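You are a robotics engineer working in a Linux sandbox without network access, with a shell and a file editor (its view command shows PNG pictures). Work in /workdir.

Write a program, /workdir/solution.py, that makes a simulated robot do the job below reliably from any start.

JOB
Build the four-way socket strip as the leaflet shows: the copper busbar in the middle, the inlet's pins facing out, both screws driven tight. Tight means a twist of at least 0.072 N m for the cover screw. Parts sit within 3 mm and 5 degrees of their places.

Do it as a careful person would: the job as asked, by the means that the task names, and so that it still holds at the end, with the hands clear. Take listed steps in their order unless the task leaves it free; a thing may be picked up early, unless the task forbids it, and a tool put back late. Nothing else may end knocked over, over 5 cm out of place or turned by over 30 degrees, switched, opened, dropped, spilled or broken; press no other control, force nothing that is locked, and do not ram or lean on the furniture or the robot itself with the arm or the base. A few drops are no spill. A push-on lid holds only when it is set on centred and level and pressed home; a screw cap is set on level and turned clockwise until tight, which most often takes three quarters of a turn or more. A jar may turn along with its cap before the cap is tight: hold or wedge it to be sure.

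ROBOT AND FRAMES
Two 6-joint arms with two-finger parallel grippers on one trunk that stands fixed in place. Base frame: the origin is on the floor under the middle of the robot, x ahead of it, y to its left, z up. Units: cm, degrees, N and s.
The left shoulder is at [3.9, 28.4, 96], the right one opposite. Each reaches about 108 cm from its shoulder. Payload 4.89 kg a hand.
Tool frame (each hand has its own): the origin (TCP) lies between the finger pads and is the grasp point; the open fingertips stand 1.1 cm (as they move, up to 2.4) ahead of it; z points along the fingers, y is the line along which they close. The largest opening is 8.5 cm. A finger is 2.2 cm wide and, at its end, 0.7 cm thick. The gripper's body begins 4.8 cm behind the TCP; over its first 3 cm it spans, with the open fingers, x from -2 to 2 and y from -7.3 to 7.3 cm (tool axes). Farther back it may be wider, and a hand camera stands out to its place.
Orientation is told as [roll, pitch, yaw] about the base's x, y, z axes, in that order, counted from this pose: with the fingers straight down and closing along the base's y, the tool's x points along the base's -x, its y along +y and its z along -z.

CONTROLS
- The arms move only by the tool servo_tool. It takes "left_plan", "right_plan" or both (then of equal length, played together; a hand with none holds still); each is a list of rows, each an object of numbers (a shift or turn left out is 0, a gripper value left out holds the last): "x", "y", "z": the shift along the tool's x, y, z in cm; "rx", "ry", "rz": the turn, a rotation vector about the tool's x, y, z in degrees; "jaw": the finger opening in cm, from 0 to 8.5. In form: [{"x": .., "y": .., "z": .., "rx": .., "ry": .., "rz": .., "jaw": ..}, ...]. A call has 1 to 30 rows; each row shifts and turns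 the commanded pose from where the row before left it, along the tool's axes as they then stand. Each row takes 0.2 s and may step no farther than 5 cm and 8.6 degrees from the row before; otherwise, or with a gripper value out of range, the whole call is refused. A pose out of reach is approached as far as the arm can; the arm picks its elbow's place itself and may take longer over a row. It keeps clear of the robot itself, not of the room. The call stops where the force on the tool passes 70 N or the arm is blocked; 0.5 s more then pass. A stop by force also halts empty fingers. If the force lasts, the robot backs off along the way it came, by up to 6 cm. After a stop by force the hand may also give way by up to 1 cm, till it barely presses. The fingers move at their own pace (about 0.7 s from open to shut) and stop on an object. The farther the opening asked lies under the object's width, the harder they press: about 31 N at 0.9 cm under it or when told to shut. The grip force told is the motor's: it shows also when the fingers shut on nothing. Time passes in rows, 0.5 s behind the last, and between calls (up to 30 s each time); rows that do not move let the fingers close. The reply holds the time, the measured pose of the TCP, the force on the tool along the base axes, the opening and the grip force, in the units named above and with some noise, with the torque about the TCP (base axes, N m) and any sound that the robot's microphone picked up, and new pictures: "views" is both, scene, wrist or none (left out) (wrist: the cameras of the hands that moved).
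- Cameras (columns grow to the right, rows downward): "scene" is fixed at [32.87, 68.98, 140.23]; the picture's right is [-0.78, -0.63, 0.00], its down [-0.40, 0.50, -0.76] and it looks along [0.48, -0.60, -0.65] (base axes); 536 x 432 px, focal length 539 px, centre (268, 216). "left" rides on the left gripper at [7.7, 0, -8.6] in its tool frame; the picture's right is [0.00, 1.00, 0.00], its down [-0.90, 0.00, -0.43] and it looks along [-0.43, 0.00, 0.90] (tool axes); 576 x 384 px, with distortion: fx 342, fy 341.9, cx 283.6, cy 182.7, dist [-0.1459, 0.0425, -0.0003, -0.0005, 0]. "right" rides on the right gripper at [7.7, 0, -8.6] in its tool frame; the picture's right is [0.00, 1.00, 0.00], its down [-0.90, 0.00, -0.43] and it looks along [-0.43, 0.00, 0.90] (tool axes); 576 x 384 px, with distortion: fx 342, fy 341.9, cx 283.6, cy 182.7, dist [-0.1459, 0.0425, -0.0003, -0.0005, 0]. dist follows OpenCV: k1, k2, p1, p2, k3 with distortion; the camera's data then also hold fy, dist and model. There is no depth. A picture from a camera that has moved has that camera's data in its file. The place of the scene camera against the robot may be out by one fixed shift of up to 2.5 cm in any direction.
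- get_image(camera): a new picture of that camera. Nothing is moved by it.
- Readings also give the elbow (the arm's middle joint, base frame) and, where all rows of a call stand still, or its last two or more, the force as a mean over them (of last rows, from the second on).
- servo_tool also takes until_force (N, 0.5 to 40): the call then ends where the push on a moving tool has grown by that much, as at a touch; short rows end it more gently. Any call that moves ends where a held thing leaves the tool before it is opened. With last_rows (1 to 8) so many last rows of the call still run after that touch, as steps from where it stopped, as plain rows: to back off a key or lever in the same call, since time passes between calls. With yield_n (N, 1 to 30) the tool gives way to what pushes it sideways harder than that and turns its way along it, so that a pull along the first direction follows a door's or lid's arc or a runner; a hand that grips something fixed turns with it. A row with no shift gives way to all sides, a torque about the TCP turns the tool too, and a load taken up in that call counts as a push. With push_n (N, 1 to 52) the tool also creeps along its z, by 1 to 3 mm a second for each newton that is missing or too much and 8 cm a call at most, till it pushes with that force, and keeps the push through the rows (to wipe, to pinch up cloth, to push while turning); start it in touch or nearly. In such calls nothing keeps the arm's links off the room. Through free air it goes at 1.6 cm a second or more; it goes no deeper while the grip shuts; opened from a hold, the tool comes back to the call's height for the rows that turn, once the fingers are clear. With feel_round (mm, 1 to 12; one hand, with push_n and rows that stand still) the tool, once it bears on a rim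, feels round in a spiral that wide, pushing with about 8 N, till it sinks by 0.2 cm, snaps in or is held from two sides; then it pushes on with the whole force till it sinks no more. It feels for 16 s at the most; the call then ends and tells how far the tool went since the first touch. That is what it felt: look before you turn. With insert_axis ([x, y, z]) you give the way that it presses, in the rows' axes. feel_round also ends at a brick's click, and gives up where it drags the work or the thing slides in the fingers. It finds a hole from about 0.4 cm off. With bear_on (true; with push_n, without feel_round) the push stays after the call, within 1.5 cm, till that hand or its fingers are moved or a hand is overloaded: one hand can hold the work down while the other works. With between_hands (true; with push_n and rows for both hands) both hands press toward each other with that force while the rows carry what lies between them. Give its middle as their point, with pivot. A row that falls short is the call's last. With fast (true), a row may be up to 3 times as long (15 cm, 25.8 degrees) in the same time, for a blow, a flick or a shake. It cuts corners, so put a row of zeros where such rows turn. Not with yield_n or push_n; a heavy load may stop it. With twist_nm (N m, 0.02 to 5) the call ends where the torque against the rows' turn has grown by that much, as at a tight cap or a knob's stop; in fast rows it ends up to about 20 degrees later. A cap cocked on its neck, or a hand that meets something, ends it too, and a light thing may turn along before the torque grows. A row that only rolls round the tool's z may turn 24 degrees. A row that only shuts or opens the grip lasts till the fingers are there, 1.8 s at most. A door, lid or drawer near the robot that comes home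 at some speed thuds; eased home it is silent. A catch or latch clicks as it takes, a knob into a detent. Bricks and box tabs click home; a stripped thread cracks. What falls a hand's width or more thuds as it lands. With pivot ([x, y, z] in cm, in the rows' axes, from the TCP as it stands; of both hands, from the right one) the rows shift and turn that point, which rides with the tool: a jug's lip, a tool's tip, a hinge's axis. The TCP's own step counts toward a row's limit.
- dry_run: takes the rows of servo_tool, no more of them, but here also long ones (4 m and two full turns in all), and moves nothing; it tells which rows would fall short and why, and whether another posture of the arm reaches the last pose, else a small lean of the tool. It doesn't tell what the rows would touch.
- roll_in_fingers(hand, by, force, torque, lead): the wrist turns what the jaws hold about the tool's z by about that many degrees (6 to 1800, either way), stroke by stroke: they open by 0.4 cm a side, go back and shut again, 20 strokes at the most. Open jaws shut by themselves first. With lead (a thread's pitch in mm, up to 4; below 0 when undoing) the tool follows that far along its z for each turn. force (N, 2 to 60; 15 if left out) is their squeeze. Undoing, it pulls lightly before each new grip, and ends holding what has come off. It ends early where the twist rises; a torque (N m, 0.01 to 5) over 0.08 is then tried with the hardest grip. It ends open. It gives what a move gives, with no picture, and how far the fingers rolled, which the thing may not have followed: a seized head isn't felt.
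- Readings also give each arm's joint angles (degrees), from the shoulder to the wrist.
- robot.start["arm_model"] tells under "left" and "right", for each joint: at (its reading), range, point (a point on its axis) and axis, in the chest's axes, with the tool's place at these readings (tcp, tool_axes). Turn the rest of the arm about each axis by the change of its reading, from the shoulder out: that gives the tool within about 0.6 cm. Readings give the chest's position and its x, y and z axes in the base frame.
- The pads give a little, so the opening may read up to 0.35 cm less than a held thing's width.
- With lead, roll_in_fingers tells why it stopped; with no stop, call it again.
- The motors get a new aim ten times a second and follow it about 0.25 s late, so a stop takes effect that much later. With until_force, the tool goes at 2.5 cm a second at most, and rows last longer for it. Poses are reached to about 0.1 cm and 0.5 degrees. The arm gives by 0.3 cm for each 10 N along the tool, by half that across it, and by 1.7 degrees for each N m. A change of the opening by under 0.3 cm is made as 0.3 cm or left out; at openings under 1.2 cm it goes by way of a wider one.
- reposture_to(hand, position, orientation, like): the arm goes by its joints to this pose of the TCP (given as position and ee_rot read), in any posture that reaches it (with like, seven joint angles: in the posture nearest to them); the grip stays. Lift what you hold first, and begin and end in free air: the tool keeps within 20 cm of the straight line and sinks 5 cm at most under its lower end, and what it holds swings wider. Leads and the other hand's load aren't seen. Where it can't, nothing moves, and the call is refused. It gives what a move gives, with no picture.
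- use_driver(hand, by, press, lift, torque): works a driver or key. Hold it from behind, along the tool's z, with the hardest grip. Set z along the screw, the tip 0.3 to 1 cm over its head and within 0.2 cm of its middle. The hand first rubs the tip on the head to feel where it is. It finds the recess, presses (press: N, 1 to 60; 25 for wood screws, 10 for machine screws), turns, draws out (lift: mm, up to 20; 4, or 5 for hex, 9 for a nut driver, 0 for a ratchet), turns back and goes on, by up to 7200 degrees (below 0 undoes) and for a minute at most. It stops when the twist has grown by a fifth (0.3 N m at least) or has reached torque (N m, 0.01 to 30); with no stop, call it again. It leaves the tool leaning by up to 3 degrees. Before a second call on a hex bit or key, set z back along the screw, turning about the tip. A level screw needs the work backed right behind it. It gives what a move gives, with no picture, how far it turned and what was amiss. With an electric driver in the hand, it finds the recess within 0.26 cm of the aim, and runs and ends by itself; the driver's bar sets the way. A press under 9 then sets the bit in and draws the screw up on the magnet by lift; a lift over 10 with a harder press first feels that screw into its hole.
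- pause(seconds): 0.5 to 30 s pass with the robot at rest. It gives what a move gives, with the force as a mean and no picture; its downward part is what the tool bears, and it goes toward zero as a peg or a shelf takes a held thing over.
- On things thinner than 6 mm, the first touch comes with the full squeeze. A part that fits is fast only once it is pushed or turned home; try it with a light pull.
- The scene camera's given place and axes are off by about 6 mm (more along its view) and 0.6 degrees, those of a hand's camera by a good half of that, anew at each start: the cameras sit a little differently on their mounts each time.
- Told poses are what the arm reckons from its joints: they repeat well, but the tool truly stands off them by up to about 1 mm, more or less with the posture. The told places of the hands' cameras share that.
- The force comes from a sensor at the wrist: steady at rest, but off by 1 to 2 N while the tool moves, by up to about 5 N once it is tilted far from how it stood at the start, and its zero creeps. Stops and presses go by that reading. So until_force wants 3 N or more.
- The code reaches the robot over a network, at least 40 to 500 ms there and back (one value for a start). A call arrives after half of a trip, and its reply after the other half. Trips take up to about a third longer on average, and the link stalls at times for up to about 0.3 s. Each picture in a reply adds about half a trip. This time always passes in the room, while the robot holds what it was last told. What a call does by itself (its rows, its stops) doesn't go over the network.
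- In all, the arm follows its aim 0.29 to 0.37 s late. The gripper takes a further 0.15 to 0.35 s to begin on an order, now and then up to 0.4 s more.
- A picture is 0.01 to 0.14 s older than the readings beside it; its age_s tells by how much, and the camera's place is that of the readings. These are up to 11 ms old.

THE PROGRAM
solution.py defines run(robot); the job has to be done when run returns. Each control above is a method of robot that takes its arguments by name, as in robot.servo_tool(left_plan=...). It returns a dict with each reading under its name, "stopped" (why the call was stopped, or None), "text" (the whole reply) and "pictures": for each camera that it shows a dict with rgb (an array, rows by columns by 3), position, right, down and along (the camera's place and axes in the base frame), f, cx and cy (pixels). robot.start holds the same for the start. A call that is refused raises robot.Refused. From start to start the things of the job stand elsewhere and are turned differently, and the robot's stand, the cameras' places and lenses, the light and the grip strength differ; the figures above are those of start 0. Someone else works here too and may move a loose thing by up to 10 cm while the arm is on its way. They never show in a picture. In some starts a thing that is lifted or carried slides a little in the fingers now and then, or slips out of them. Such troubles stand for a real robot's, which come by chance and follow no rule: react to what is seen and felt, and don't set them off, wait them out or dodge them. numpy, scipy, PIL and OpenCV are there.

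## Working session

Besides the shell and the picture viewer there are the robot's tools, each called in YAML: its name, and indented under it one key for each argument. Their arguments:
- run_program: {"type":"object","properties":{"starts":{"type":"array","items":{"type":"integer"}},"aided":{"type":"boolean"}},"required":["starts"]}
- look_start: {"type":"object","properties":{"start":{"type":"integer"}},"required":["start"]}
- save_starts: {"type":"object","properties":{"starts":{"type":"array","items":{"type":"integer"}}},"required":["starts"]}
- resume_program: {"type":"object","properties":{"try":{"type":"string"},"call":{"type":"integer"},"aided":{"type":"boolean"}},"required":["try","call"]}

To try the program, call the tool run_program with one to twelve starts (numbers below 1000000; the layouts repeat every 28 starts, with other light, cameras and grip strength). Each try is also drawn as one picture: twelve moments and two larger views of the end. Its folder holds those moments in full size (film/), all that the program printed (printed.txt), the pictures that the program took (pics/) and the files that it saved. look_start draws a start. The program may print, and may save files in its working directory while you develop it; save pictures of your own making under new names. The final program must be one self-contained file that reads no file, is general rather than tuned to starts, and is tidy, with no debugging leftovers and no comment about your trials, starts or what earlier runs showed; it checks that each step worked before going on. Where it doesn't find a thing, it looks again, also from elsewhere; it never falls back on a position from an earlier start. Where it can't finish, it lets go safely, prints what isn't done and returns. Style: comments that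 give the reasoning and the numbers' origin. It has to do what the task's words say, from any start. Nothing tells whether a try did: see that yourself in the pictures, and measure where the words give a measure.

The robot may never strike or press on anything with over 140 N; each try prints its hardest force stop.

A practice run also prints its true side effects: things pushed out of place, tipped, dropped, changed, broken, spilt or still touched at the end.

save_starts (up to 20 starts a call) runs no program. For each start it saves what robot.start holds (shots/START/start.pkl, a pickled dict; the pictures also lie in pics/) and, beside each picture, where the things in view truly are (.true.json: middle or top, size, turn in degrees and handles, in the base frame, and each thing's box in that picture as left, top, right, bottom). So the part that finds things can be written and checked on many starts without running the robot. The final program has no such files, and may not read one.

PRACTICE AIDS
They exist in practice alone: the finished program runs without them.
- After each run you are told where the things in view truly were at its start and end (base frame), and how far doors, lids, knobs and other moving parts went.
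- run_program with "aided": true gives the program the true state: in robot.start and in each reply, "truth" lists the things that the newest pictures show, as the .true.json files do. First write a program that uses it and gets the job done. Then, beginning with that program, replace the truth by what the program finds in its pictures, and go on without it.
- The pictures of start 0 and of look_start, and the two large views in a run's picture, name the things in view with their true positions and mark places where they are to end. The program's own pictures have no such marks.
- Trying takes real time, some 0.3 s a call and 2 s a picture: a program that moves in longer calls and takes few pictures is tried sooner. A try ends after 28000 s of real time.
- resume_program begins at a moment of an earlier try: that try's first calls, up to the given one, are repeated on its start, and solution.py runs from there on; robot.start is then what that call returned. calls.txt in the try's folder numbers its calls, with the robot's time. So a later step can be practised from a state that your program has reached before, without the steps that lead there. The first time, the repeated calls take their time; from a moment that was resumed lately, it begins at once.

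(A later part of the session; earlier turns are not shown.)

```bash
cd /workdir && cat src/50_hands.py src/80_worker.py dev/devtail.py
```

```text
# ---------------------------------------------------------------------------------------------
# The hands
# ---------------------------------------------------------------------------------------------


class Setback(Exception):
    """A step went wrong; looking again and trying anew may mend it."""


def tool_pose(point, yaw, tilt=0.0):
    """Fingers that close level, leaning about that line; a positive tilt lifts the camera."""
    return flat(*point, yaw) @ pose(turn=(0, tilt, 0)) @ FINGERS_DOWN


def yaw_and_tilt(T):
    return math.degrees(math.atan2(-T[0, 1], T[1, 1])), math.degrees(math.atan2(T[2, 0], -T[2, 2]))


def hand_boxes(opening):
    """The whole hand in its tool frame: fingers, body, housing, the box on that, and the camera."""
    return finger_boxes(opening) + [(oblong(4, 14.8), -9.5, -4.7), (oblong(8, 8), -20, -9.5),
                                    (oblong(2.6, 4, -4.3), -11.8, -8), (oblong(4, 4.6, 8), -11.3, -8)]


@functools.cache
def hand_points(opening):
    """Points all over the hand's skin, closer together toward the fingertips."""
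    points = []
    for outline, back, front in hand_boxes(opening):
        spacing = 0.3 if front > 0 else 0.6 if front > -4 else 1.2
        (x0, y0), (x1, y1) = outline.min(0), outline.max(0)
        lines = [np.linspace(a, b, 2 + int((b - a) / spacing)) for a, b in ((x0, x1), (y0, y1), (back, front))]
        block = np.stack(np.meshgrid(*lines, indexing="ij"), -1)
        skin = np.ones(block.shape[:3], bool)
        skin[1:-1, 1:-1, 1:-1] = False
        points.append(block[skin])
    return np.vstack(points)


class Hand:
    """One arm with its gripper and camera. Link lengths and the wrist's range are the arm model's."""

    STRETCH = 81.7  # upper arm and forearm in line
    ROLL_LIMIT = 170  # the last joint turns 175 degrees either way

    def __init__(self, robot, name):
        self.robot, self.name, self.side = robot, name, 1 if name == "left" else -1
        self.shoulder = np.array([6.0, 42.0 * self.side, 96.0])
        self.park = tool_pose((42, 48 * self.side, 106), 0)
        self.pads = np.eye(4)  # in the tool's frame: where they last gripped, with the axes that were level then
        self.note(robot.start)
        camera = robot.start["pictures"][name]
        self.mount = inverse(self.pose) @ framed(camera["right"], camera["down"], camera["along"], camera["position"])

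    def note(self, reply):
        self.pose = pose(reply[f"{self.name}_position"])
        self.pose[:3, :3] = Rotation.from_euler("xyz", reply[f"{self.name}_ee_rot"], degrees=True).as_matrix()
        self.pose = self.pose @ FINGERS_DOWN
        self.opening = reply[f"{self.name}_grip_width"]
        self.force = np.array(reply[f"{self.name}_force"])
        return reply

    def call(self, control, **arguments):
        try:
            return self.note(getattr(self.robot, control)(**arguments))
        except self.robot.Refused as refusal:
            raise Setback(str(refusal)) from refusal

    @property
    def is_out(self):
        return length(self.pose[:3, 3] - self.park[:3, 3]) > 5

    def posture(self, T):
        """For a tool pose: how much farther the arm could stretch, the last joint's angle, and the
        middles of the wrist's three joints."""
        last = T[:3, 3] - 24.2 * T[:3, 2]
        out = (last - self.shoulder)[:2]
        bearing = math.atan2(out[1], out[0]) + self.side * math.asin(min(1, 13.4 / length(out)))
        normal = np.array([-math.sin(bearing), math.cos(bearing), 0])  # of the plane in which the arm bends
        (x, y, z), (nx, ny, _) = T[:3, 2], normal
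        axis = unit((-z * ny, z * nx, x * ny - y * nx))  # at right angles to the tool's z and to that normal
        middle = last - 10 * axis
        first = middle + 13.4 * self.side * normal
        roll = math.degrees(math.atan2(axis @ T[:3, 1], -axis @ T[:3, 0]))
        return self.STRETCH - length(first - self.shoulder), roll, np.array([last, middle, first])

    def reaches(self, T, spare=0.8):
        slack, roll, _ = self.posture(T)
        return spare < slack < 55 and abs(roll) < self.ROLL_LIMIT - 3 * spare

    def can_work_at(self, T):
        """Is it in reach, with the jaws level and the wrist well above the bench?"""
        return abs(T[2, 1]) < 0.3 and abs(yaw_and_tilt(T)[1]) < 62 and self.reaches(T)

    def within_reach(self, T):
        """T, drawn level toward the shoulder as far as need be."""
        for _ in range(4):
            T = shifted(T, max(0, 0.6 - self.posture(T)[0]) * unit((self.shoulder - T[:3, 3]) * (1, 1, 0)))
        return T

    def play(self, poses, jaw=None, views="none", **options):
        """Goes through the poses. Only a touch that was asked for may stop it."""
        for first in range(0, len(poses), 30):
            chunk = poses[first:first + 30]
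            steps = [inverse(a) @ b for a, b in zip([self.pose] + chunk, chunk)]
            rows = [dict(zip(("x", "y", "z", "rx", "ry", "rz"), map(float, np.r_[step[:3, 3], rotvec(step)])))
                    for step in steps]
            if jaw is not None and first == 0:
                rows[0]["jaw"] = float(np.clip(jaw, 0, 8.5))
            reply = self.call("servo_tool", **{f"{self.name}_plan": rows}, views=views, **options)
            if reply["stopped"]:
                if not options or "left the tool" in reply["stopped"]:
                    raise Setback(reply["stopped"])
                break
        return reply

    def go(self, *goals, step=2.0, **options):
        """Goes in straight lines; the last row stands still, so that the pose is read at rest."""
        poses = [self.pose]
        for goal in goals:
            way = inverse(poses[-1]) @ goal
            count = max(1, math.ceil(length(way[:3, 3]) / step), math.ceil(length(rotvec(way)) / 8))
            poses += on_the_way(poses[-1], goal, count)
        return self.play(poses[1:] + poses[-1:], **options)

    def touch(self, goal, force=5.0, step=0.08):
        """Goes toward the goal until something resists, and tells whether something did."""
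        return bool(self.go(goal, step=step, until_force=force)["stopped"])

    def lower(self, goal, beyond, step=0.1):
        """Goes down to the goal and a little beyond, slowly at the end, unless something resists."""
        return self.touch(raised(goal, 1.0), 8, 0.5) or self.touch(raised(goal, -beyond), 5, step)

    def descend(self, *goals):
        """Goes down a way that should be free, and backs off if it is not."""
        if self.go(*goals, step=0.5, until_force=8)["stopped"]:
            self.rise(2)
            raise Setback("the hand met something on its way down")

    def rise(self, by):
        self.go(raised(self.pose, 0.6 * by), self.within_reach(raised(self.pose, by)), step=0.9)

    def settle(self, goal, radius):
        """Brings the tool over the goal to within 0.3 mm, and points `radius` from it nearly as well.

        The joints stick on short moves, so every correction comes down afresh from 1 cm above,
        and since each arrival scatters, later corrections are averaged with the earlier ones.
        """
        for trial in range(1, 6):
            shift, turn = goal[:3, 3] - self.pose[:3, 3], rotvec(goal @ inverse(self.pose))
            if length(shift[:2]) < 0.03 and abs(shift[2]) < 0.2 and length(turn) < min(0.35, 3 / radius):
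                return
            share = 1 / max(1, trial - 1)
            target = shifted(turned(self.pose, turn * share, self.pose[:3, 3]), shift * share)
            self.descend(raised(target, 1), target)

    def set_jaw(self, opening):
        self.play([self.pose], jaw=opening)

    def grip(self):
        self.set_jaw(0)
        self.pads = pose((0, 0, tip_reach(self.opening) - 0.5), (0, yaw_and_tilt(self.pose)[1], 0))

    def back_off(self, by):
        self.go(self.pose @ pose((0, 0, -by)))

    def look(self):
        return View(self.play([self.pose], views="wrist")["pictures"][self.name], self)


# ---------------------------------------------------------------------------------------------
# Looking, taking and setting down
# ---------------------------------------------------------------------------------------------

SLIGHT_TURNS = np.array([0, -12, 12, -24, 24])
HEADROOM = 3.0  # under what is carried: it may slide down in the fingers by the length that they hold
MEETING_PLACE = (68, 0, BENCH_TOP + 14)  # of the hands: between them, and well inside the bench's edge


class Worker:
    """What the two hands can do on the bench. One works at a time, while the other is parked."""

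    def __init__(self, robot):
        self.robot, self.bench = robot, Bench()
        self.hands = [Hand(robot, "left"), Hand(robot, "right")]
        self.vain_searches = 0

    def travel(self, hand, goal, jaw=None):
        """Takes the hand from a pose above the things to another, as low as there is room."""
        for other in self.hands:
            if other is not hand and other.is_out and goal is not hand.park and not self.bench.carried_by(other):
                self.travel(other, other.park)
        load = self.bench.carried_by(hand)
        obstacles, start = self.bench.obstacles(*self.hands), hand.pose
        carried = np.vstack([np.empty((0, 3))] + [apply(inverse(start) @ t.pose, t.kind.points[::3]) for t in load])
        (yaw, tilt), (end_yaw, end_tilt) = yaw_and_tilt(start), yaw_and_tilt(goal)
        short = wrap(end_yaw - yaw)
        for height, turn in itertools.product(BENCH_TOP + np.arange(8, 44, 4), (short, short - math.copysign(360, short))):
            stations = np.array([[*start[:3, 3], yaw, tilt], [*start[:2, 3], max(start[2, 3], height), yaw, tilt],
                                 [*goal[:2, 3], max(goal[2, 3], height), yaw + turn, end_tilt],
                                 [*goal[:3, 3], yaw + turn, end_tilt]])
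            legs = []
            for a, b in zip(stations, stations[1:]):
                count = math.ceil(max(length((b - a)[:3]) / 3.2, length((b - a)[3:]) / 6.5))
                legs.append([hand.within_reach(tool_pose(s[:3], *s[3:])) for s in np.linspace(a, b, count + 1)[1:]])
            rolls = [hand.posture(T)[1] for T in [start] + sum(legs, [])]
            limit = max(hand.ROLL_LIMIT, abs(rolls[0])) + 3
            if (np.abs(np.diff(rolls, append=rolls[-1])) < 90).all() and max(map(abs, rolls)) < limit and all(
                    obstacles.admit(hand, T, opening, 1.5, 1.0) and obstacles.clear_of(apply(T, carried), 1.5, HEADROOM)
                    for T in legs[1] for opening in {hand.opening, jaw or hand.opening}):
                hand.go(*sum(legs, [])[:-1], goal, step=4.5, jaw=jaw)
                return
        raise Setback("there is no free way for the hand")

    def viewpoints(self, hand, point, distance):
        """Poses from which the hand's camera looks at a point."""
        obstacles = self.bench.obstacles()
        for yaw, tilt in itertools.product(range(-180, 180, 30), (0, -20, 20, 40)):
            T = tool_pose((0, 0, 0), yaw, tilt)
            T = shifted(T, point - apply(T @ hand.mount, distance * UP))
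            if hand.reaches(T, 2) and obstacles.admit(hand, T, 8.5, 1.5, 2.5):
                yield T

    def look_round(self, point, count, distance, hands=None):
        """Views of a point from sides as different as can be reached."""
        for distance in distance + np.arange(0, 30, 5):
            poses, hand = max((([*self.viewpoints(hand, point, distance)], hand) for hand in hands or self.hands),
                              key=lambda found: len(found[0]) + 5 * found[1].is_out)
            if len(poses) >= 2 * count:
                break
        chosen = []
        for _ in range(min(count, len(poses))):
            chosen.append(max(poses, key=lambda T: min([length(rotvec(inverse(T) @ other)) for other in chosen] + [100])
                              - 0.1 * length(rotvec(inverse(T) @ hand.pose))))
        chosen.sort(key=lambda T: hand.posture(T)[1] * (1 if hand.posture(hand.pose)[1] < 0 else -1))
        views = []
        for T in chosen:
            self.travel(hand, T, jaw=8.5)
            views.append(hand.look())
        return views

    def overview(self, aside=0):
        """Views of the whole bench from 30 cm above it, four from each hand."""
        views = []
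        for hand in self.hands:
            outer, inner = (36, 10) if hand.side > 0 else (-44, -16)
            for x, y, tilt in ((61, outer, 0), (61, inner, 0), (81, inner, -6), (81, outer, -6)):
                T = tool_pose((x - abs(aside) / 3, y + aside, BENCH_TOP + 30), -aside, tilt)
                self.travel(hand, hand.within_reach(T), jaw=8.5)
                views.append(hand.look())
        return views

    def look_for(self, things, least):
        """Seeks each thing from close by, around the place where it was last."""
        for thing in things:
            thing.lose()
            middle = np.r_[np.clip(thing.middle[:2], *WORK_AREA.T), BENCH_TOP]
            views = self.look_round(middle, 3, 22 + thing.kind.radius / 2)
            self.bench.review(views)
            area = middle[:2, None] + np.array([-1, 1]) * (STRAYING + 3 + thing.kind.radius)
            self.bench.take_stock(views, area, least, fallen=True)
            self.note("looked for", thing.kind.name, least, thing.lost or (_f(thing.quality), _f(thing.pose)), [t.kind.name for t in self.bench.lost])  # DEV

    def search_bench(self):
        """Seeks the lost things all over the bench, from other places each time."""
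        for aside in (0, 10, -10):
            sought = self.bench.lost
            if sought:
                self.bench.take_stock(self.overview(aside), fallen=True)
                self.look_for([thing for thing in sought if not thing.lost], 0.3)
        self.bench.stock = [thing for thing in self.bench.stock if not (thing.lost and thing.kind in (RACK, SCREW_BLOCK))]
        if self.bench.lost:
            self.vain_searches += 1
            raise Setback(f"the {self.bench.lost[0].kind.name} is nowhere to be seen")

    def find_lost(self):
        self.look_for(self.bench.lost, 0.42)
        self.search_bench()

    def confirm(self, thing, views):
        """Corrects a thing's pose by these views, and tells whether it still is about where it was."""
        kind, before, others = thing.kind, thing.pose, self.bench.others(thing)
        start = right_way_round(kind, before, views, others)
        fits = [fit(self.bench.shape_of(thing), start, views, ON_BENCH, others, doubt) for doubt in (0, 0.7)]
        T, quality = max(fits, key=lambda found: found[1] - 0.1 * length((found[0] - start)[:3, 3]))
        self.note("confirm", kind.name, quality, inverse(before) @ T, *[f[1] for f in fits])  # DEV
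        if quality < 0.3:
            thing.lose()
            raise Setback(f"the {kind.name} is no longer where it was")
        if kind is LENS and T[2, 2] > 0.9:  # it is round, so its yaw means nothing
            T = T @ flat(0, 0, 0, yaw_of(before) - yaw_of(T))
        thing.put(right_way_round(kind, T, views, others))
        return length((T - before)[:3, 3]) < 0.8 and length(rotvec(inverse(before) @ thing.pose)) < 12

    def take(self, thing, grasp, lift=True):
        """Picks a thing up, unless a last look shows it elsewhere. Tells whether it did."""
        hand = grasp.hand
        self.travel(hand, hand.within_reach(raised(thing.pose @ grasp.tool, 7)), jaw=grasp.opening)
        if not self.confirm(thing.root, [hand.look()]):
            return False
        target = thing.pose @ grasp.tool
        on_mat = apply(target, hand_points(round(grasp.width, 1)))[:, 2].min() < BENCH_TOP + 0.1
        thing.missed_with.append(target)  # until it proves good
        hand.go(raised(target, 4.5))
        hand.lower(target, *((0.3, 0.1) if on_mat else (0, 0.2)))
        if hand.pose[2, 3] > target[2, 3] + 0.25:
            thing.root.lose()
            raise Setback(f"the fingers met something on the way to the {thing.kind.name}")
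        hand.grip()
        if thing.first_taken_at is None:
            thing.first_taken_at = thing.pose
        # The jaws centre and square the thing; its other offsets stay as they were on the bench.
        miss = target[:3, :3].T @ ((target - hand.pose)[:3, 3] * (1, 1, not on_mat))
        thing.put(hand.pose @ pose(miss * (1, 0, 1)) @ grasp.held, hand)
        self.note("gripped", thing.kind.name, hand.opening, grasp.width, inverse(hand.pose) @ target)  # DEV
        if lift:
            hand.rise(9 if thing.kind is DRIVER else 4.5)
        if not max(0.08, grasp.width - 0.35) < hand.opening < grasp.width + 0.6:
            raise Setback(f"the {thing.kind.name} is not in the jaws as it should be")
        thing.missed_with.clear()
        return True

    def fetch(self, thing, plan, hands):
        """Gets a thing into one of these hands with a grasp made by `plan`, moving it first if none suits."""
        for _ in range(7):
            grasp = plan()
            self.note("plan", thing.kind.name, grasp)  # DEV
            if not grasp:
                self.bring_near(thing.root, plan, hands)
            elif self.take(thing, grasp):
                return grasp
        raise Setback(f"the {thing.kind.name} could not be taken")

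    def measure_held(self, thing, view):
        """Finds how a thing sits in the jaws. A slide down can be allowed for, but no other shift."""
        hand = thing.holder
        pads = hand.pose @ hand.pads
        T, quality = fit_in_jaws(thing.kind, thing.pose, view, self.bench.others(thing), pads)
        self.note("held", thing.kind.name, quality, inverse(pads) @ T @ inverse(thing.pose) @ pads)  # DEV
        across = (apply(T, thing.kind.middle) - thing.middle) @ pads[:3, :2]
        if quality < 0.28 or (length(across) > 0.22 and thing.kind is not DRIVER):
            raise Setback(f"the {thing.kind.name} has shifted in the fingers")
        thing.put(T, hand)

    def let_go(self, thing, T, holder=None):
        hand = thing.holder
        hand.set_jaw(hand.opening + RELEASE)
        thing.put(T, holder)
        hand.rise(7)

    def set_down(self, thing, goal):
        hand, target = thing.holder, goal @ inverse(thing.local)
        self.travel(hand, hand.within_reach(raised(target, 4.5)))
        hand.lower(target, 0.8)
        self.note("set down", hand.pose[2, 3] - target[2, 3])  # DEV
        self.let_go(thing, goal)

    def open_places(self, thing, rest, hands, suits=lambda T: True):
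        """Places for a thing with room around it, within easy reach of these hands if possible."""
        def beyond_reach(points):
            return 0.5 * sum(np.maximum(length(points.mean(2) - hand.shoulder[:2]) - 84, 0) for hand in hands)

        yaws = yaw_of(thing.pose) + SLIGHT_TURNS if thing.kind in LOADED else range(0, 360, 30)
        for enough in (3.5, 8, 14):  # a leaning hand needs room for its whole length
            places = [T for _, T in self.bench.free_places(thing, rest, yaws, beyond_reach, enough) if suits(T)]
            if places:
                break
        return places if thing.kind in LOADED else [alike for T in places for alike in thing.kind.alike(T)]

    def put_aside(self, thing):
        """Sets a held thing down on the bench in any way that it can lie; failing that, leaning toward one."""
        hand, obstacles = thing.holder, self.bench.obstacles(thing)
        for lean, rest in itertools.product((0, 30, -30), thing.kind.rests):
            for goal in self.open_places(thing, rest, [hand]):
                goal = turned(goal, lean * (goal @ inverse(thing.local))[:3, 1], apply(goal, thing.kind.middle))
                goal = raised(goal, BENCH_TOP - apply(goal, thing.kind.hull)[:, 2].min())
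                there = goal @ inverse(thing.local)
                if hand.can_work_at(there) and obstacles.admit(hand, raised(there, 0.5), hand.opening + RELEASE, 0.3, 0):
                    return self.set_down(thing, goal)
        raise Setback(f"there is no place to put the {thing.kind.name} down")

    def can_slide(self, thing, grasp):
        obstacles = self.bench.obstacles(thing)
        return thing.kind in LOADED and all(
            obstacles.clear_of(apply(T, thing.kind.points), 0.3, 0)
            and obstacles.admit(grasp.hand, T @ inverse(grasp.held), grasp.width, 0.3, 0.12)
            for T in on_the_way(thing.pose, grasp.goal, 20))

    def move(self, thing, goals):
        """Takes a thing to one of these poses on the bench; tells whether any grasp allows that."""
        for skews in ((0,), SKEWS) if goals else ():
            grasp = plan_grasp(self.bench, self.hands, thing, goals, ANY_TILT, skews)
            if not grasp:
                continue
            slides = self.can_slide(thing, grasp)
            tips_over = angle_between(thing.pose[2, :3], grasp.goal[2, :3]) > 30
            self.note("move", thing.kind.name, grasp, slides)  # DEV
            if not self.take(thing, grasp, lift=not slides):
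                return True
            if slides:
                grasp.hand.go(grasp.goal @ inverse(thing.local), step=0.8)
                self.let_go(thing, grasp.goal)
            else:
                self.set_down(thing, grasp.goal)
            if tips_over:
                self.look_for([thing], 0.3)
                self.search_bench()
            return True
        return False

    def meeting(self, thing, taker):
        """Where a long thing, held by its side, can be taken by its top: the hands lean toward each other.

        Gives the giver's pose, the taker's in the thing's frame, and the width that the taker grips.
        """
        giver, found = thing.holder, []
        for yaw, lean, flip, (frame, size) in itertools.product(range(0, 360, 20), (-45, 45), (0, 180), thing.kind.handles):
            T = flat(*MEETING_PLACE, yaw) @ pose(turn=lean * X) @ pose(-thing.kind.middle)
            grip = frame @ tool_pose((0, 0, tip_reach(size[1]) - 0.1 * size[2]), flip)
            poses = {giver: T @ inverse(thing.local), taker: T @ grip}
            if frame[2, 2] > 0.9 and all(hand.reaches(at, 5) and at[2, 2] < -0.5 and at[1, 2] * hand.side < -0.5
                                         for hand, at in poses.items()):
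                giving, taking = (apply(at, hand_points(6.0)) for at in poses.values())
                if KDTree(giving).query(taking)[0].min() > 1.5:
                    effort = sum(abs(hand.posture(at)[1]) for hand, at in poses.items()) + 10 * abs(frame[0, 3])
                    found.append((effort, poses[giver], grip, size[1]))
        if not found:
            raise Setback(f"the hands cannot pass the {thing.kind.name} to each other")
        return min(found, key=lambda meeting: meeting[0])[1:]

    def hand_over(self, thing):
        giver, kind = thing.holder, thing.kind
        taker = next(hand for hand in self.hands if hand is not giver)
        for last_try in (False, True):
            giving, grip, width = self.meeting(thing, taker)
            self.travel(giver, giving)
            self.travel(taker, thing.pose @ grip @ pose((0, 0, -14)), jaw=min(width + 3, 8.5))
            try:
                taker.back_off(-9)
                views = [taker.look()]
                T, quality = fit(kind, thing.pose, views, (0.3, 0.1, 0.3, 0.1, 8, 0.1), (), 0.7, giver.pose @ giver.pads)
                self.note("offered", quality, inverse(thing.pose) @ T, len(kind.marks) and mark_contrast(kind, T, views, ()))  # DEV
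                thing.put(T if quality > 0.3 else thing.pose, giver)
                if len(kind.marks) and mark_contrast(kind, thing.pose, views, ()) < 0.25 and not last_try:
                    thing.put(thing.pose @ turned(np.eye(4), 180 * X, kind.middle), giver)  # that was its underside
                    continue
                taker.go(thing.pose @ grip, step=0.6)
                taker.grip()
                if taker.opening > 0.08:
                    thing.put(thing.pose, taker)
                    return giver.set_jaw(giver.opening + 2)
            finally:
                (taker if thing.holder is giver else giver).back_off(14)
        raise Setback(f"the other hand missed the {kind.name}")

    def stand_up(self, thing):
        """Stands a thing that is too long for the jaws up from its side; tells whether any grasp allows that."""
        grasp = plan_grasp(self.bench, self.hands, thing, [raised(thing.pose, 8)], UPRIGHT)
        if grasp and self.take(thing, grasp):
            self.hand_over(thing)
            self.put_aside(thing)
            self.look_for([thing], 0.3)
            self.search_bench()
        return grasp is not None

    def bring_near(self, thing, plan, hands):
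        """Moves a thing that is too far, hemmed in or tipped over to where `plan` finds a grasp.

        Failing that, it is turned onto a side, from which it may be stood up, or at least brought nearer.
        """
        def suits(goal):
            before = thing.pose
            thing.put(goal)
            grasp = plan()
            thing.put(before)
            return grasp is not None

        if thing.kind in (COPPER, BRASS, COVER) and abs(thing.pose[2, 2]) < 0.5 and self.stand_up(thing):
            return
        usual, *tipped = thing.kind.rests
        if not (self.move(thing, self.open_places(thing, usual, hands, suits))
                or any(self.move(thing, self.open_places(thing, rest, hands)) for rest in tipped)):
            thing.lose()
            raise Setback(f"no hand can take the {thing.kind.name} where it lies")


# DEV ONLY
import pickle, traceback, copy
_LOG = open('log.txt', 'w'); _S = {'t': 0, 'pic': 0, 'call': 0}
def _f(a):
    if isinstance(a, Grasp):
        T = a.goal @ inverse(a.held)
        return f'{a.hand.name} tool{np.round(a.tool[:3,3],2).tolist()} open {a.opening:.1f} goal{np.round(T[:3,3],1).tolist()} yt{np.round(yaw_and_tilt(T)).tolist()}'
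    if isinstance(a, np.ndarray) and a.shape == (4, 4):
        return '[' + ' '.join(f'{x:.2f}' for x in a[:3, 3]) + ' | ' + ' '.join(f'{x:.1f}' for x in rotvec(a)) + ']'
    if isinstance(a, np.ndarray): return str(np.round(a, 2).tolist())
    if isinstance(a, (float, np.floating)): return f'{a:.2f}'
    return str(a)
def _note(self, *a):
    _LOG.write(f"{_S['t']:.0f}s c{_S['call']} p{_S['pic']} " + ' '.join(map(_f, a)) + '\n'); _LOG.flush()
Worker.note = _note
_hn = Hand.note; _SEEN = set()
def _hnote(self, r):
    _S['t'] = r['time_s']
    for t in r.get('truth') or ():
        if t['name'] not in _SEEN: _SEEN.add(t['name']); _note(None, 'TRUTH', {k: v for k, v in t.items() if k != 'box'})
    for l in r.get('text', '').split('\n'):
        if l and not l.startswith(('time_s', 'left_', 'right_', 'chest', 'stops so far')) and 'changed by as much as was asked' not in l and 'joints allow' not in l and _S['call']: _note(None, '   >>', l[:220])
    return _hn(self, r)
Hand.note = _hnote
_look = Hand.look
def _hlook(self):
    v = _look(self); _S['pic'] += 1
    pic = dict(v.picture); pic['rgb'] = cv2.imencode('.png', pic['rgb'])[1]
    pickle.dump(dict(pic=pic, hand=self.name, opening=self.opening, mount=self.mount, pose=self.pose,
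                     things=[(t.kind.name, t.pose, isinstance(t.holder, Hand)) for t in _S['w'].bench.things]), open(f"v{_S['pic']:03d}.pkl", 'wb'))
    return v
Hand.look = _hlook
class _R:
    def __init__(s, r): s.r = r; s.start = r.start; s.Refused = r.Refused
    def __getattr__(s, n):
        def f(**k):
            _S['call'] += 1
            return getattr(s.r, n)(**k)
        return f
_init = Worker.__init__
def _winit(self, robot): _S['w'] = self; _init(self, robot)
Worker.__init__ = _winit
def _save(w, n):
    T = w._all; idx = lambda h: h.name if isinstance(h, Hand) else T.index(h) if h else None
    pickle.dump(dict(things=[(t.kind.name, t.local, idx(t.holder), t.lost, t in w.bench.stock) for t in T], on_mat=np.packbits(w.bench.on_mat), clutter=w.bench.clutter[::5, ::5].copy(),
        hands=[(h.mount, h.pads, h.pose, h.opening) for h in w.hands], home=[t.first_taken_at for t in T], dh=w.driving_hand.name, S={k: v for k, v in _S.items() if k != 'w'}), open(f'state{n:02d}.pkl', 'wb'))
def _load(w, f):
    d = pickle.load(open(f, 'rb')); K = {k.name: k for k in globals().values() if isinstance(k, Kind)}; T = w._all
    for t, (n, l, h, lost, _) in zip(T, d['things']): t.kind, t.local, t.lost, t.holder = K[n], l, lost, None if h is None else T[h] if isinstance(h, int) else w.hands[h == 'right']
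    w.bench.stock = [t for t, x in zip(T, d['things']) if x[4]]
    w.bench.on_mat = np.unpackbits(d['on_mat']).reshape(w.bench.on_mat.shape) > 0; w.bench.clutter = np.kron(d['clutter'], np.ones((5, 5), np.float32))
    for h, x in zip(w.hands, d['hands']): h.mount, h.pads, h.pose, h.opening = x
    w.driving_hand = w.hands[d['dh'] == 'right']
    for t, x in zip(T, d['home']): t.first_taken_at = x
    _S.update(d['S'])
RESUME = None
STOP = 99
SKIP = ()
if SKIP: Assembly.check_parts = lambda self: None
_steps = Assembly.steps
def _dsteps(self):
    first = 0; self._all = list(self.bench.stock); steps = _steps(self)
    if RESUME:
        _load(self, f'/workdir/runs/{RESUME[0]}/state{RESUME[1]:02d}.pkl'); first = RESUME[1]
    def wrap_(n, name, step):
        done = []
        def f():
            if n and not done: _save(self, n); self.note('=== step', n); done.append(1)
            step()
        return name, f
    return [wrap_(n, *s) for n, s in enumerate(steps) if first <= n < STOP and n not in SKIP]
Assembly.steps = _dsteps
_hinit = Hand.__init__
def _hi(self, robot, name):
    if RESUME: robot.start = pickle.load(open('/workdir/shots/0/start.pkl', 'rb'))
    _hinit(self, robot, name)
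Hand.__init__ = _hi
#EXP
_run = run
def run(robot):
    try: _run(_R(robot))
    except Exception:
        _note(None, traceback.format_exc()); print(traceback.format_exc()[-400:])
    print('end', _S['t'], _S['call'], _S['pic'])
```

```bash
cd /workdir && grep -n "def onto_thread" -A22 runs/041_start57/solution.py; grep -n "def push_in" -A32 runs/041_start57/solution.py; cat src/70_grasps.py
```

```text
1732:    def onto_thread(self, screw, seat):
1733-        """Rights the hand, so that its fingertips clear the cover, and lowers the screw as far as it goes.
1734-
1735-        Let go any higher, a screw can bounce out of its hole.
1736-        """
1737-        hand, start = screw.holder, screw.holder.pose
1738-        head = apply(screw.pose, SCREW_HEAD * UP)
1739-        swing = rotvec(righted(start, screw.pose) @ inverse(start))
1740-        hand.play([turned(start, share * swing, head) for share in [*np.linspace(0, 1, 19)[1:], 1]])  # 2 degrees a row
1741-        self.note("swung", hand.force, apply(screw.pose, SCREW_HEAD * UP) - head, head - seat.pose[:3, 3])  # DEV
1742-        hand.touch(raised(hand.pose, -1.3), 4, 0.1)
1743-        self.note("on thread", apply(screw.pose, SCREW_HEAD * UP) - head, hand.force)  # DEV
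1744-
1745-    def sits(self, part, seat, views):
1746-        """Measures from these views how the part has come to sit, and tells whether that is as it should."""
1747-        if part.kind is SCREW:  # on its thread, its head is 0.45 cm above the cover, and may lean 0.2 cm aside
1748-            head, plain = find_head(raised(seat.pose, SCREW_ENTRY), views)
1749-            self.note("head", head, plain)  # DEV
1750-            return plain > 0.6 and length(head[:2]) < 0.35
1751-
1752-        def misplaced(T):
1753-            return apply(T, part.kind.hull) - apply(seat.pose, part.kind.hull)
1754-
1675:    def push_in(self, part, seat):
1676-        """Lowers the held part into its seat, and lets go."""
1677-        hand, over = part.holder, seat.depth + 4
1678-
1679-        def goal(height):
1680-            return hand.within_reach(raised(seat.pose @ inverse(part.local), height))
1681-
1682-        for _ in range(3):
1683-            if part.kind is COVER:  # it has the parts to clear, and is held aside since it would hide the base
1684-                over = STRIP_TOP + HEADROOM
1685-                self.travel(hand, hand.within_reach(shifted(goal(over), 6.5 * seat.pose[:3, 1] * np.sign(-seat.pose[0, 1]))))
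1686-            else:
1687-                self.travel(hand, goal(over))
1688-            if not self.aim_at(part, seat):
1689-                continue
1690-            if not hand.reaches(seat.pose @ inverse(part.local), 0.6):
1691-                break
1692-            hand.go(goal(over))
1693-            hand.descend(goal(seat.depth + 1.6), goal(seat.depth + 0.6))
1694-            if part.kind is not COVER and not self.aim_at(part, seat):
1695-                continue
1696-            hand.settle(goal(seat.depth + 0.6), part.kind.radius)
1697-            self.note("settled", inverse(goal(seat.depth + 0.6)) @ hand.pose)  # DEV
1698-            if self.feel_in(part, seat):
1699-                if part.kind is SCREW:
1700-                    self.onto_thread(part, seat)
1701-                return self.let_go(part, seat.pose)
1702-            hand.rise(2)
1703-        raise Setback(f"the {part.kind.name} does not go into its seat")
1704-
1705-    def feel_in(self, part, seat):
1706-        """Takes the held part down from right over its seat, and tells whether it has gone home."""
1707-        hand, depth, goal = part.holder, seat.depth, seat.pose @ inverse(part.local)


# ---------------------------------------------------------------------------------------------
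# Choosing a grasp
# ---------------------------------------------------------------------------------------------

UPRIGHT = (0, -10, 10, -20, 20)  # tilts at which the camera still judges a seat well
ANY_TILT = (0, -15, 15, -25, 25, -35, 35, -42, 42, -47, 47, 55)
RELEASE = 0.55  # by which the jaws open to let go; a change under 0.3 is not made truly
SKEWS = (-15, 15, -30, 30, -45, 45, -60, 60)
DEPTHS = (0.45, 0.52, 0.7, 0.85, 1.0, 1.3, 1.7, 2.2, 2.8, 3.5)  # of the fingertips under a handle's top
PAD = np.array([(x, 0, -back) for x in np.arange(-1.05, 1.1, 0.1) for back in np.arange(0.05, 3.7, 0.1)])


class Grasp(NamedTuple):
    hand: Hand
    tool: np.ndarray  # in the thing's frame as it lies
    held: np.ndarray  # the thing in the tool's frame, once the jaws have squared it
    width: float
    opening: float  # on the way in
    goal: np.ndarray


@functools.cache
def pad_places(half_length, deepest, tilt, depths):
    """Ways to lay a pad on a face that it may go down by `deepest`.

    Each is (merit, place of the pad's tip along the face and in height over its top). The merit
    grows with the area touched, up to the 4 square cm beyond which the grip is no firmer.
    """
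    pad, places = apply(tool_pose((0, 0, 0), 0, tilt), PAD)[:, ::2], []
    for depth in sorted({min(depth, deepest) for depth in depths}):
        height = 1.1 * abs(math.sin(math.radians(tilt))) - depth
        on = pad[pad[:, 1] + height < 0, 0]
        for share in (0, -0.35, 0.35, -0.7, 0.7) if len(on) else ():
            along = share * half_length - on.mean()
            area = 0.01 * np.sum(np.abs(on + along) < half_length)
            if area > min(0.3, 0.25 * half_length * deepest):
                places.append((0.5 * math.log(min(area, 4)) - 0.6 * abs(share), along, height))
    return places


def holds(thing, tilts, skews):
    """Ways to grip a thing as it lies, best first: (merit, tool pose, width, normal of the gripped faces)."""
    T, found = thing.pose, []
    underside = apply(T, thing.kind.hull)[:, 2].min()
    most_level = min(abs((T @ frame)[2, 1]) for frame, _ in thing.kind.handles)
    for rank, (frame, size) in enumerate(thing.kind.handles):
        frame = T @ frame
        if abs(frame[2, 1]) > min(most_level + 0.15, 0.5):
            continue
        centre, yaw = frame[:3, 3], yaw_and_tilt(frame)[0]
        half_length, half_height = (np.abs(axis @ frame[:3, :3]) @ size / 2 for axis in (flat(0, 0, 0, yaw)[:3, 0], UP))
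        low = centre[2] + half_height - underside < 0.9  # a screw is taken with the fingertips on the mat
        foot, top = ((underside + 0.02, centre[2] + 0.1) if low
                     else (max(centre[2] - half_height, underside + 0.25), centre[2] + half_height))
        off_balance = length((centre - thing.middle)[:2]) + 0.1 * (rank > 0) + 10 * abs(frame[2, 1])
        for tilt, flip, skew in itertools.product(tilts, (0, 180), skews):
            lean = tool_pose((0, 0, 0), yaw + flip + skew, tilt)
            missed = sum(length(rotvec(inverse(lean) @ tool)) < 12 for tool in thing.missed_with)
            # Jaws that come askew meet the thing while they are wider open, and so stand higher.
            first_met = min(8.5, (size[1] + 2.2 * math.sin(math.radians(abs(skew)))) / math.cos(math.radians(skew)))
            depths = DEPTHS[-1:] if low else [d for d in DEPTHS if d > 0.44 + tip_reach(size[1]) - tip_reach(first_met)]
            for merit, along, height in pad_places(round(half_length, 2), round(top - foot, 2), tilt, tuple(depths)):
                tip = tool_pose((along, 0, top + height), 0, tilt) @ pose((0, 0, -tip_reach(size[1])))
                found.append((merit - 0.12 * off_balance - (tilt / 50) ** 2 - abs(skew) / 30 - missed,
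                              flat(*centre[:2], 0, yaw + flip + skew) @ tip, size[1], frame[:3, 1] * (-1 if flip else 1)))
    return sorted(found, key=lambda hold: -hold[0])


def plan_grasp(bench, hands, thing, goals, tilts=ANY_TILT, skews=(0,), tightest=0.3, tilt_cost=0.0,
               allows=lambda hand, there: True):
    """The best grasp with which a hand can take the thing and leave it at one of the goals.

    With a skew the jaws come at the thing askew and square it as they shut, which lets a leaning
    hand reach farther. `tightest` is the least room that the fingers need at the goal, and
    `allows` may ask more of the tool's pose there.
    """
    with_it, without_it = bench.obstacles(), bench.obstacles(thing)
    best, best_merit = None, -np.inf

    def room(obstacles, hand, T, opening, least):
        """A bonus of up to 0.5 for the room around the hand; minus infinity if it has none."""
        return next((bonus for margin, gap, bonus in ((0.75, 0.12, 0.5), (0.3, 0.12, 0.35), (0.1, 0.12, 0.25), (0, 0, 0))
                     if margin >= least and obstacles.admit(hand, T, opening, margin, gap)), -np.inf)

    for merit, tool, width, normal in holds(thing, tilts, skews):
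        if merit + 1.1 < best_merit:
            break
        able = [hand for hand in hands if hand.reaches(tool)]
        if not able or not without_it.admit(able[0], tool, width, 0.1, 0.12):
            continue
        squaring = turn_between(normal, tool[:3, 1])
        held = inverse(tool) @ turned(thing.pose, squaring, apply(tool, tip_reach(width) * UP))
        slacks = (2.5, 4, 6) if length(squaring) > 10 else (2, 1.4, 0.9)
        for hand in able:
            openings = [width + slack for slack in slacks if width + slack < 8.6]
            bonus, opening = max((room(with_it, hand, tool, opening, 0.3), opening) for opening in openings)
            for goal in goals:
                there = goal @ inverse(held)
                total = merit + bonus - tilt_cost * abs(yaw_and_tilt(there)[1]) + 0.1 * hand.is_out
                if total + 0.5 > best_merit and hand.can_work_at(there) and allows(hand, there):
                    total += room(without_it, hand, there, width + RELEASE, tightest)
                    total -= 0.0005 * abs(hand.posture(tool)[1] - hand.posture(there)[1])
                    if total > best_merit:
                        best, best_merit = Grasp(hand, inverse(thing.pose) @ tool, held, width, opening, goal), total
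    return best
```

```bash
cd /workdir && grep -n "def righted" -A10 runs/041_start57/solution.py; cat dev/e16.py dev/e17.py dev/e18.py; grep -n "SCREW" src/30_kinds.py src/20_shapes.py
```

```text
1234:def righted(tool, screw):
1235-    """A leaning tool's pose once it has swung about a screw's head to 5 degrees beyond upright."""
1236-    return turned(tool, (5 - yaw_and_tilt(tool)[1]) * tool[:3, 1], apply(screw, SCREW_HEAD * UP))
1237-
1238-
1239-def plan_grasp(bench, hands, thing, goals, tilts=ANY_TILT, skews=(0,), tightest=0.3, tilt_cost=0.0):
1240-    """The best grasp with which a hand can take the thing and leave it at one of the goals.
1241-
1242-    With a skew the jaws come at the thing askew and square it as they shut, which lets a leaning
1243-    hand reach farther. `tightest` is the least room that the fingers need at the goal.
1244-    """

import pickle
def run(robot):
    st = robot.start; robot.start = pickle.load(open('/workdir/shots/0/start.pkl', 'rb'))
    h = Hand(robot, 'right'); h.note(st); log = open('log.txt', 'w')
    d = pickle.load(open('/workdir/runs/041_start82/v136.pkl', 'rb')); local = inverse(d['pose']) @ [T for n, T, held in d['things'] if held][0]
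    def show(tag, r):
        t = {t['name']: t for t in r['truth']}
        if tag == 'look': print(r['truth'][0], [x['name'] for x in r['truth']], file=log)
        print(tag, np.round(h.pose[:3, 3], 2), h.opening, r['right_force'], r['right_moment'], *[(n[:9], t[n]['centre'], t[n].get('tilt'), t[n].get('yaw', t[n].get('turn'))) for n in ('strip base', 'strip cover', 'rocker unit', 'cover screw') if n in t], (r['stopped'] or '')[:20], *[l for l in r['text'].split('\n') if 'heard' in l], file=log, flush=True)
        return t
    show('look', h.play([h.pose], views='wrist'))
    start = h.pose; screw = h.pose @ local
    head = apply(screw, SCREW_HEAD * UP); swing = rotvec(righted(start, screw) @ inverse(start))
    for a in range(3):
        show('swing', h.play([turned(start, share * swing, head) for share in [*np.linspace(a / 3, (a + 1) / 3, 7)[1:], (a + 1) / 3]], views='wrist'))
    show('down', h.go(raised(h.pose, -1.3), step=0.1, until_force=4, views='wrist'))
    show('open', h.play([h.pose], jaw=h.opening + RELEASE, views='wrist'))
    h.rise(3)
    show('up', h.play([h.pose], views='wrist'))

import pickle
def run(robot):
    st = robot.start; robot.start = pickle.load(open('/workdir/shots/0/start.pkl', 'rb'))
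    h = Hand(robot, 'right'); h.note(st); log = open('log.txt', 'w')
    d = pickle.load(open('/workdir/runs/041_start82/v136.pkl', 'rb')); local = inverse(d['pose']) @ [T for n, T, held in d['things'] if held][0]
    def show(k, tag, r):
        t = {t['name']: t for t in r['truth']}
        print(k, tag, h.opening, r['right_force'], *[(n[:9], t[n]['centre'], t[n].get('tilt'), t[n].get('yaw')) for n in ('strip cover', 'rocker unit', 'cover screw') if n in t], (r['stopped'] or '')[:20], *[l for l in r['text'].split('\n') if 'heard' in l], file=log, flush=True)
        return t
    head = apply(h.pose @ local, 2.16 * UP)
    def swing(tos, head, T0, views='wrist'):
        a = yaw_and_tilt(h.pose)[1]; poses = []
        for to in tos:
            n = max(1, math.ceil(abs(to - a) / 2))
            poses += [turned(T0, (x - yaw_and_tilt(T0)[1]) * T0[:3, 1], head) for x in [*np.linspace(a, to, n + 1)[1:], to]]; a = to
        return h.play(poses, views=views)
    show(0, 'back', swing([8, 2], head, h.pose))
    z = h.pose[2, 3]; r = h.go(raised(h.pose, -1.3), step=0.1, until_force=4, views='wrist'); show(0, f'down {z - h.pose[2, 3]:.2f}', r)
    t = show(0, 'open', h.play([h.pose], jaw=h.opening + 0.6, views='wrist'))
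    rng = np.random.default_rng(5); c = lambda t, n: np.array(t[n]['centre'])
    for k in range(1, 25):
        yaw = [-18, -45, -90, -20][k // 3 % 4] + rng.uniform(-8, 8); tos = [[5], [8, 2], [10, 1]][k % 3]
        head = c(t, 'cover screw') + 1.0 * UP
        T0 = tool_pose(head, yaw, 0) @ pose((0.82, 0, -2.1))
        if not h.reaches(turned(T0, 10 * T0[:3, 1], head), 0.3): print('skip', round(yaw), end=' '); continue
        h.go(raised(h.pose, 1.5), raised(T0, 1.5), T0, jaw=1.8, step=0.7)
        h.play([h.pose], jaw=0); b = t
        if abs(h.opening - 0.87) > 0.15: print(k, 'opening', h.opening); break
        lift = rng.uniform(0.62, 0.78); h.go(raised(h.pose, lift)); head = head + lift * UP + rng.normal(0, 0.04, 3); T0 = h.pose
        try:
            swing([-29], head, T0, 'none'); t2 = show(k, f'back {tos}', swing(tos, head, T0))
            z = h.pose[2, 3]; r = h.go(raised(h.pose, -1.3), step=0.1, until_force=4, views='wrist'); t3 = show(k, f'down {z - h.pose[2, 3]:.2f}', r)
            t = show(k, 'open', h.play([h.pose], jaw=h.opening + 0.6, views='wrist'))
        except Setback as e: print(k, e); break
        print(f"{tos}{yaw:.0f}:{t2['cover screw']['tilt']}/{c(t3, 'cover screw')[2]}/{t3['cover screw']['tilt']}/{t3['strip cover']['yaw'] - t2['strip cover']['yaw']:.0f},{t['strip cover']['yaw'] - t3['strip cover']['yaw']:.0f}", end=' ')
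        if abs(c(t, 'cover screw')[2] - 77.4) > 0.15 or abs(c(t, 'strip cover')[2] - 76.2) > 0.15 or c(t, 'rocker unit')[2] > 76.35: print('BAD', t['cover screw']['centre'], t['cover screw']['tilt'], c(t, 'rocker unit')); break

import pickle
def run(robot):
    st = robot.start; robot.start = pickle.load(open('/workdir/shots/0/start.pkl', 'rb'))
    w = Assembly(robot); h = w.hands[1]; h.note(st); log = open('log.txt', 'w'); out = []
    d = pickle.load(open('/workdir/runs/041_start82/v136.pkl', 'rb')); local = inverse(d['pose']) @ [T for n, T, held in d['things'] if held][0]
    def show(k, tag, r=None):
        r = r or h.play([h.pose], views='wrist'); t = {t['name']: t for t in r['truth']}
        print(k, tag, h.opening, r['right_force'], *[(n[:9], t[n]['centre'], t[n].get('tilt'), t[n].get('yaw')) for n in ('strip cover', 'rocker unit', 'cover screw') if n in t], file=log, flush=True)
        return t
    def note(*a):
        t = show('', ' '.join(str(np.round(x, 2)) if not isinstance(x, str) else x for x in a)); out.append(f"{t['cover screw']['tilt']}/{t['cover screw']['centre'][2] - 77.4:.1f}")
    w.note = note; screw = w.bench.all(SCREW)[0]; w.base.put(flat(77, -11, 74, 87)); seat = Seat(w.base, pose((-6.2, 0, 2.9)), 0.8)
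    rng = np.random.default_rng(5); c = lambda t, n: np.array(t[n]['centre'])
    screw.put(h.pose @ local, h); t = show(0, 'start')
    for k in range(0, 21):
        ok = w.onto_thread(screw, seat); b = t
        if not ok: print('JAM', out); break
        t = show(k, 'open', h.play([h.pose], jaw=h.opening + 0.6, views='wrist'))
        print(*out, f"[{length(c(t, 'strip cover') - c(b, 'strip cover')):.1f},{t['strip cover']['yaw'] - b['strip cover']['yaw']:.0f}]", end='; '); out.clear()
        if abs(c(t, 'cover screw')[2] - 77.4) > 0.15 or abs(c(t, 'strip cover')[2] - 76.2) > 0.15 or c(t, 'rocker unit')[2] > 76.35: print('BAD', t['cover screw']['centre'], t['cover screw']['tilt'], c(t, 'rocker unit')); break
        yaw = [-18, -45, -90, -20][k % 4] + rng.uniform(-8, 8)
        head = c(t, 'cover screw') + 1.0 * UP
        T0 = tool_pose(head, yaw, 0) @ pose((0.82, 0, -2.1))
        h.go(raised(h.pose, 1.5), raised(T0, 1.5), T0, jaw=1.8, step=0.7)
        h.play([h.pose], jaw=0)
        if abs(h.opening - 0.87) > 0.15: print(k, 'opening', h.opening); break
        lift = rng.uniform(0.62, 0.75); h.go(raised(h.pose, lift)); head = head + lift * UP
        T0 = h.pose; line = T0[:3, 1]; hole = head - 1.76 * UP; lh = apply(turned(np.eye(4), -8 * line, hole), head); way = [T0]
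        for angle, about in ((-8, hole), (-29, lh), (8, hole)): way += [turned(way[-1], s * angle * line, about) for s in [*np.linspace(0, 1, 2 + int(abs(angle) / 3))[1:], 1]]
        h.play(way[1:])
        off = rng.normal(0, 0.09, 2); h.go(shifted(h.pose, np.r_[off, 0]))
        screw.put(pose(head - 2.16 * UP + np.r_[off, 0] + rng.normal(0, 0.04, 3)), h)
        t = show(k, f'away {yaw:.0f} {np.round(off, 2)}'); out.append(f"({t['cover screw']['tilt']})")
src/30_kinds.py:68:SCREW_HOLES = (-6.2, 14.8)
src/30_kinds.py:73:SCREW_SHAFT, SCREW_HEAD, SCREW_LENGTH = 2.0, 2.16, 2.32  # from its tip: under, in and on its head
src/30_kinds.py:78:    "base", [(oblong(32, 5.4), 0, PLATE_TOP, "grey")] + [(disc(1.2, x), PLATE_TOP, 3.4, "grey") for x in SCREW_HOLES],
src/30_kinds.py:84:    + [(disc(0.44, x), 3.4) for x in SCREW_HOLES],
src/30_kinds.py:109:     + [disc(0.52, x) for x in SCREW_HOLES] + [oblong(0.77, 0.28, x, y) for x in SOCKETS for y in (-1.1, 0, 1.1)]],
src/30_kinds.py:113:SCREW = Kind(  # the origin is its tip; its marks lie across its bright head, which is twice as wide as the shaft
src/30_kinds.py:114:    "screw", [(disc(0.8), SCREW_SHAFT, SCREW_LENGTH, "steel"), (disc(0.4), 0, SCREW_SHAFT, "steel")],
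src/30_kinds.py:115:    period=18, lies_on=(X,), handles=[handle((0.8, 0.85, 0.32), 0, SCREW_HEAD, yaw * UP) for yaw in range(0, 180, 18)],
src/30_kinds.py:116:    marks=[mark(x, y, SCREW_HEAD, -0.75, 0.75) for x, y in ((0.3, -0.27), (0.4, 0), (0.3, 0.27))])
src/30_kinds.py:125:SCREW_BLOCK = Kind("screw block", [(oblong(9, 5), 0, 1.2, "wood")], [(disc(0.45, x), 1.2) for x in (-2.25, 2.25)])
```

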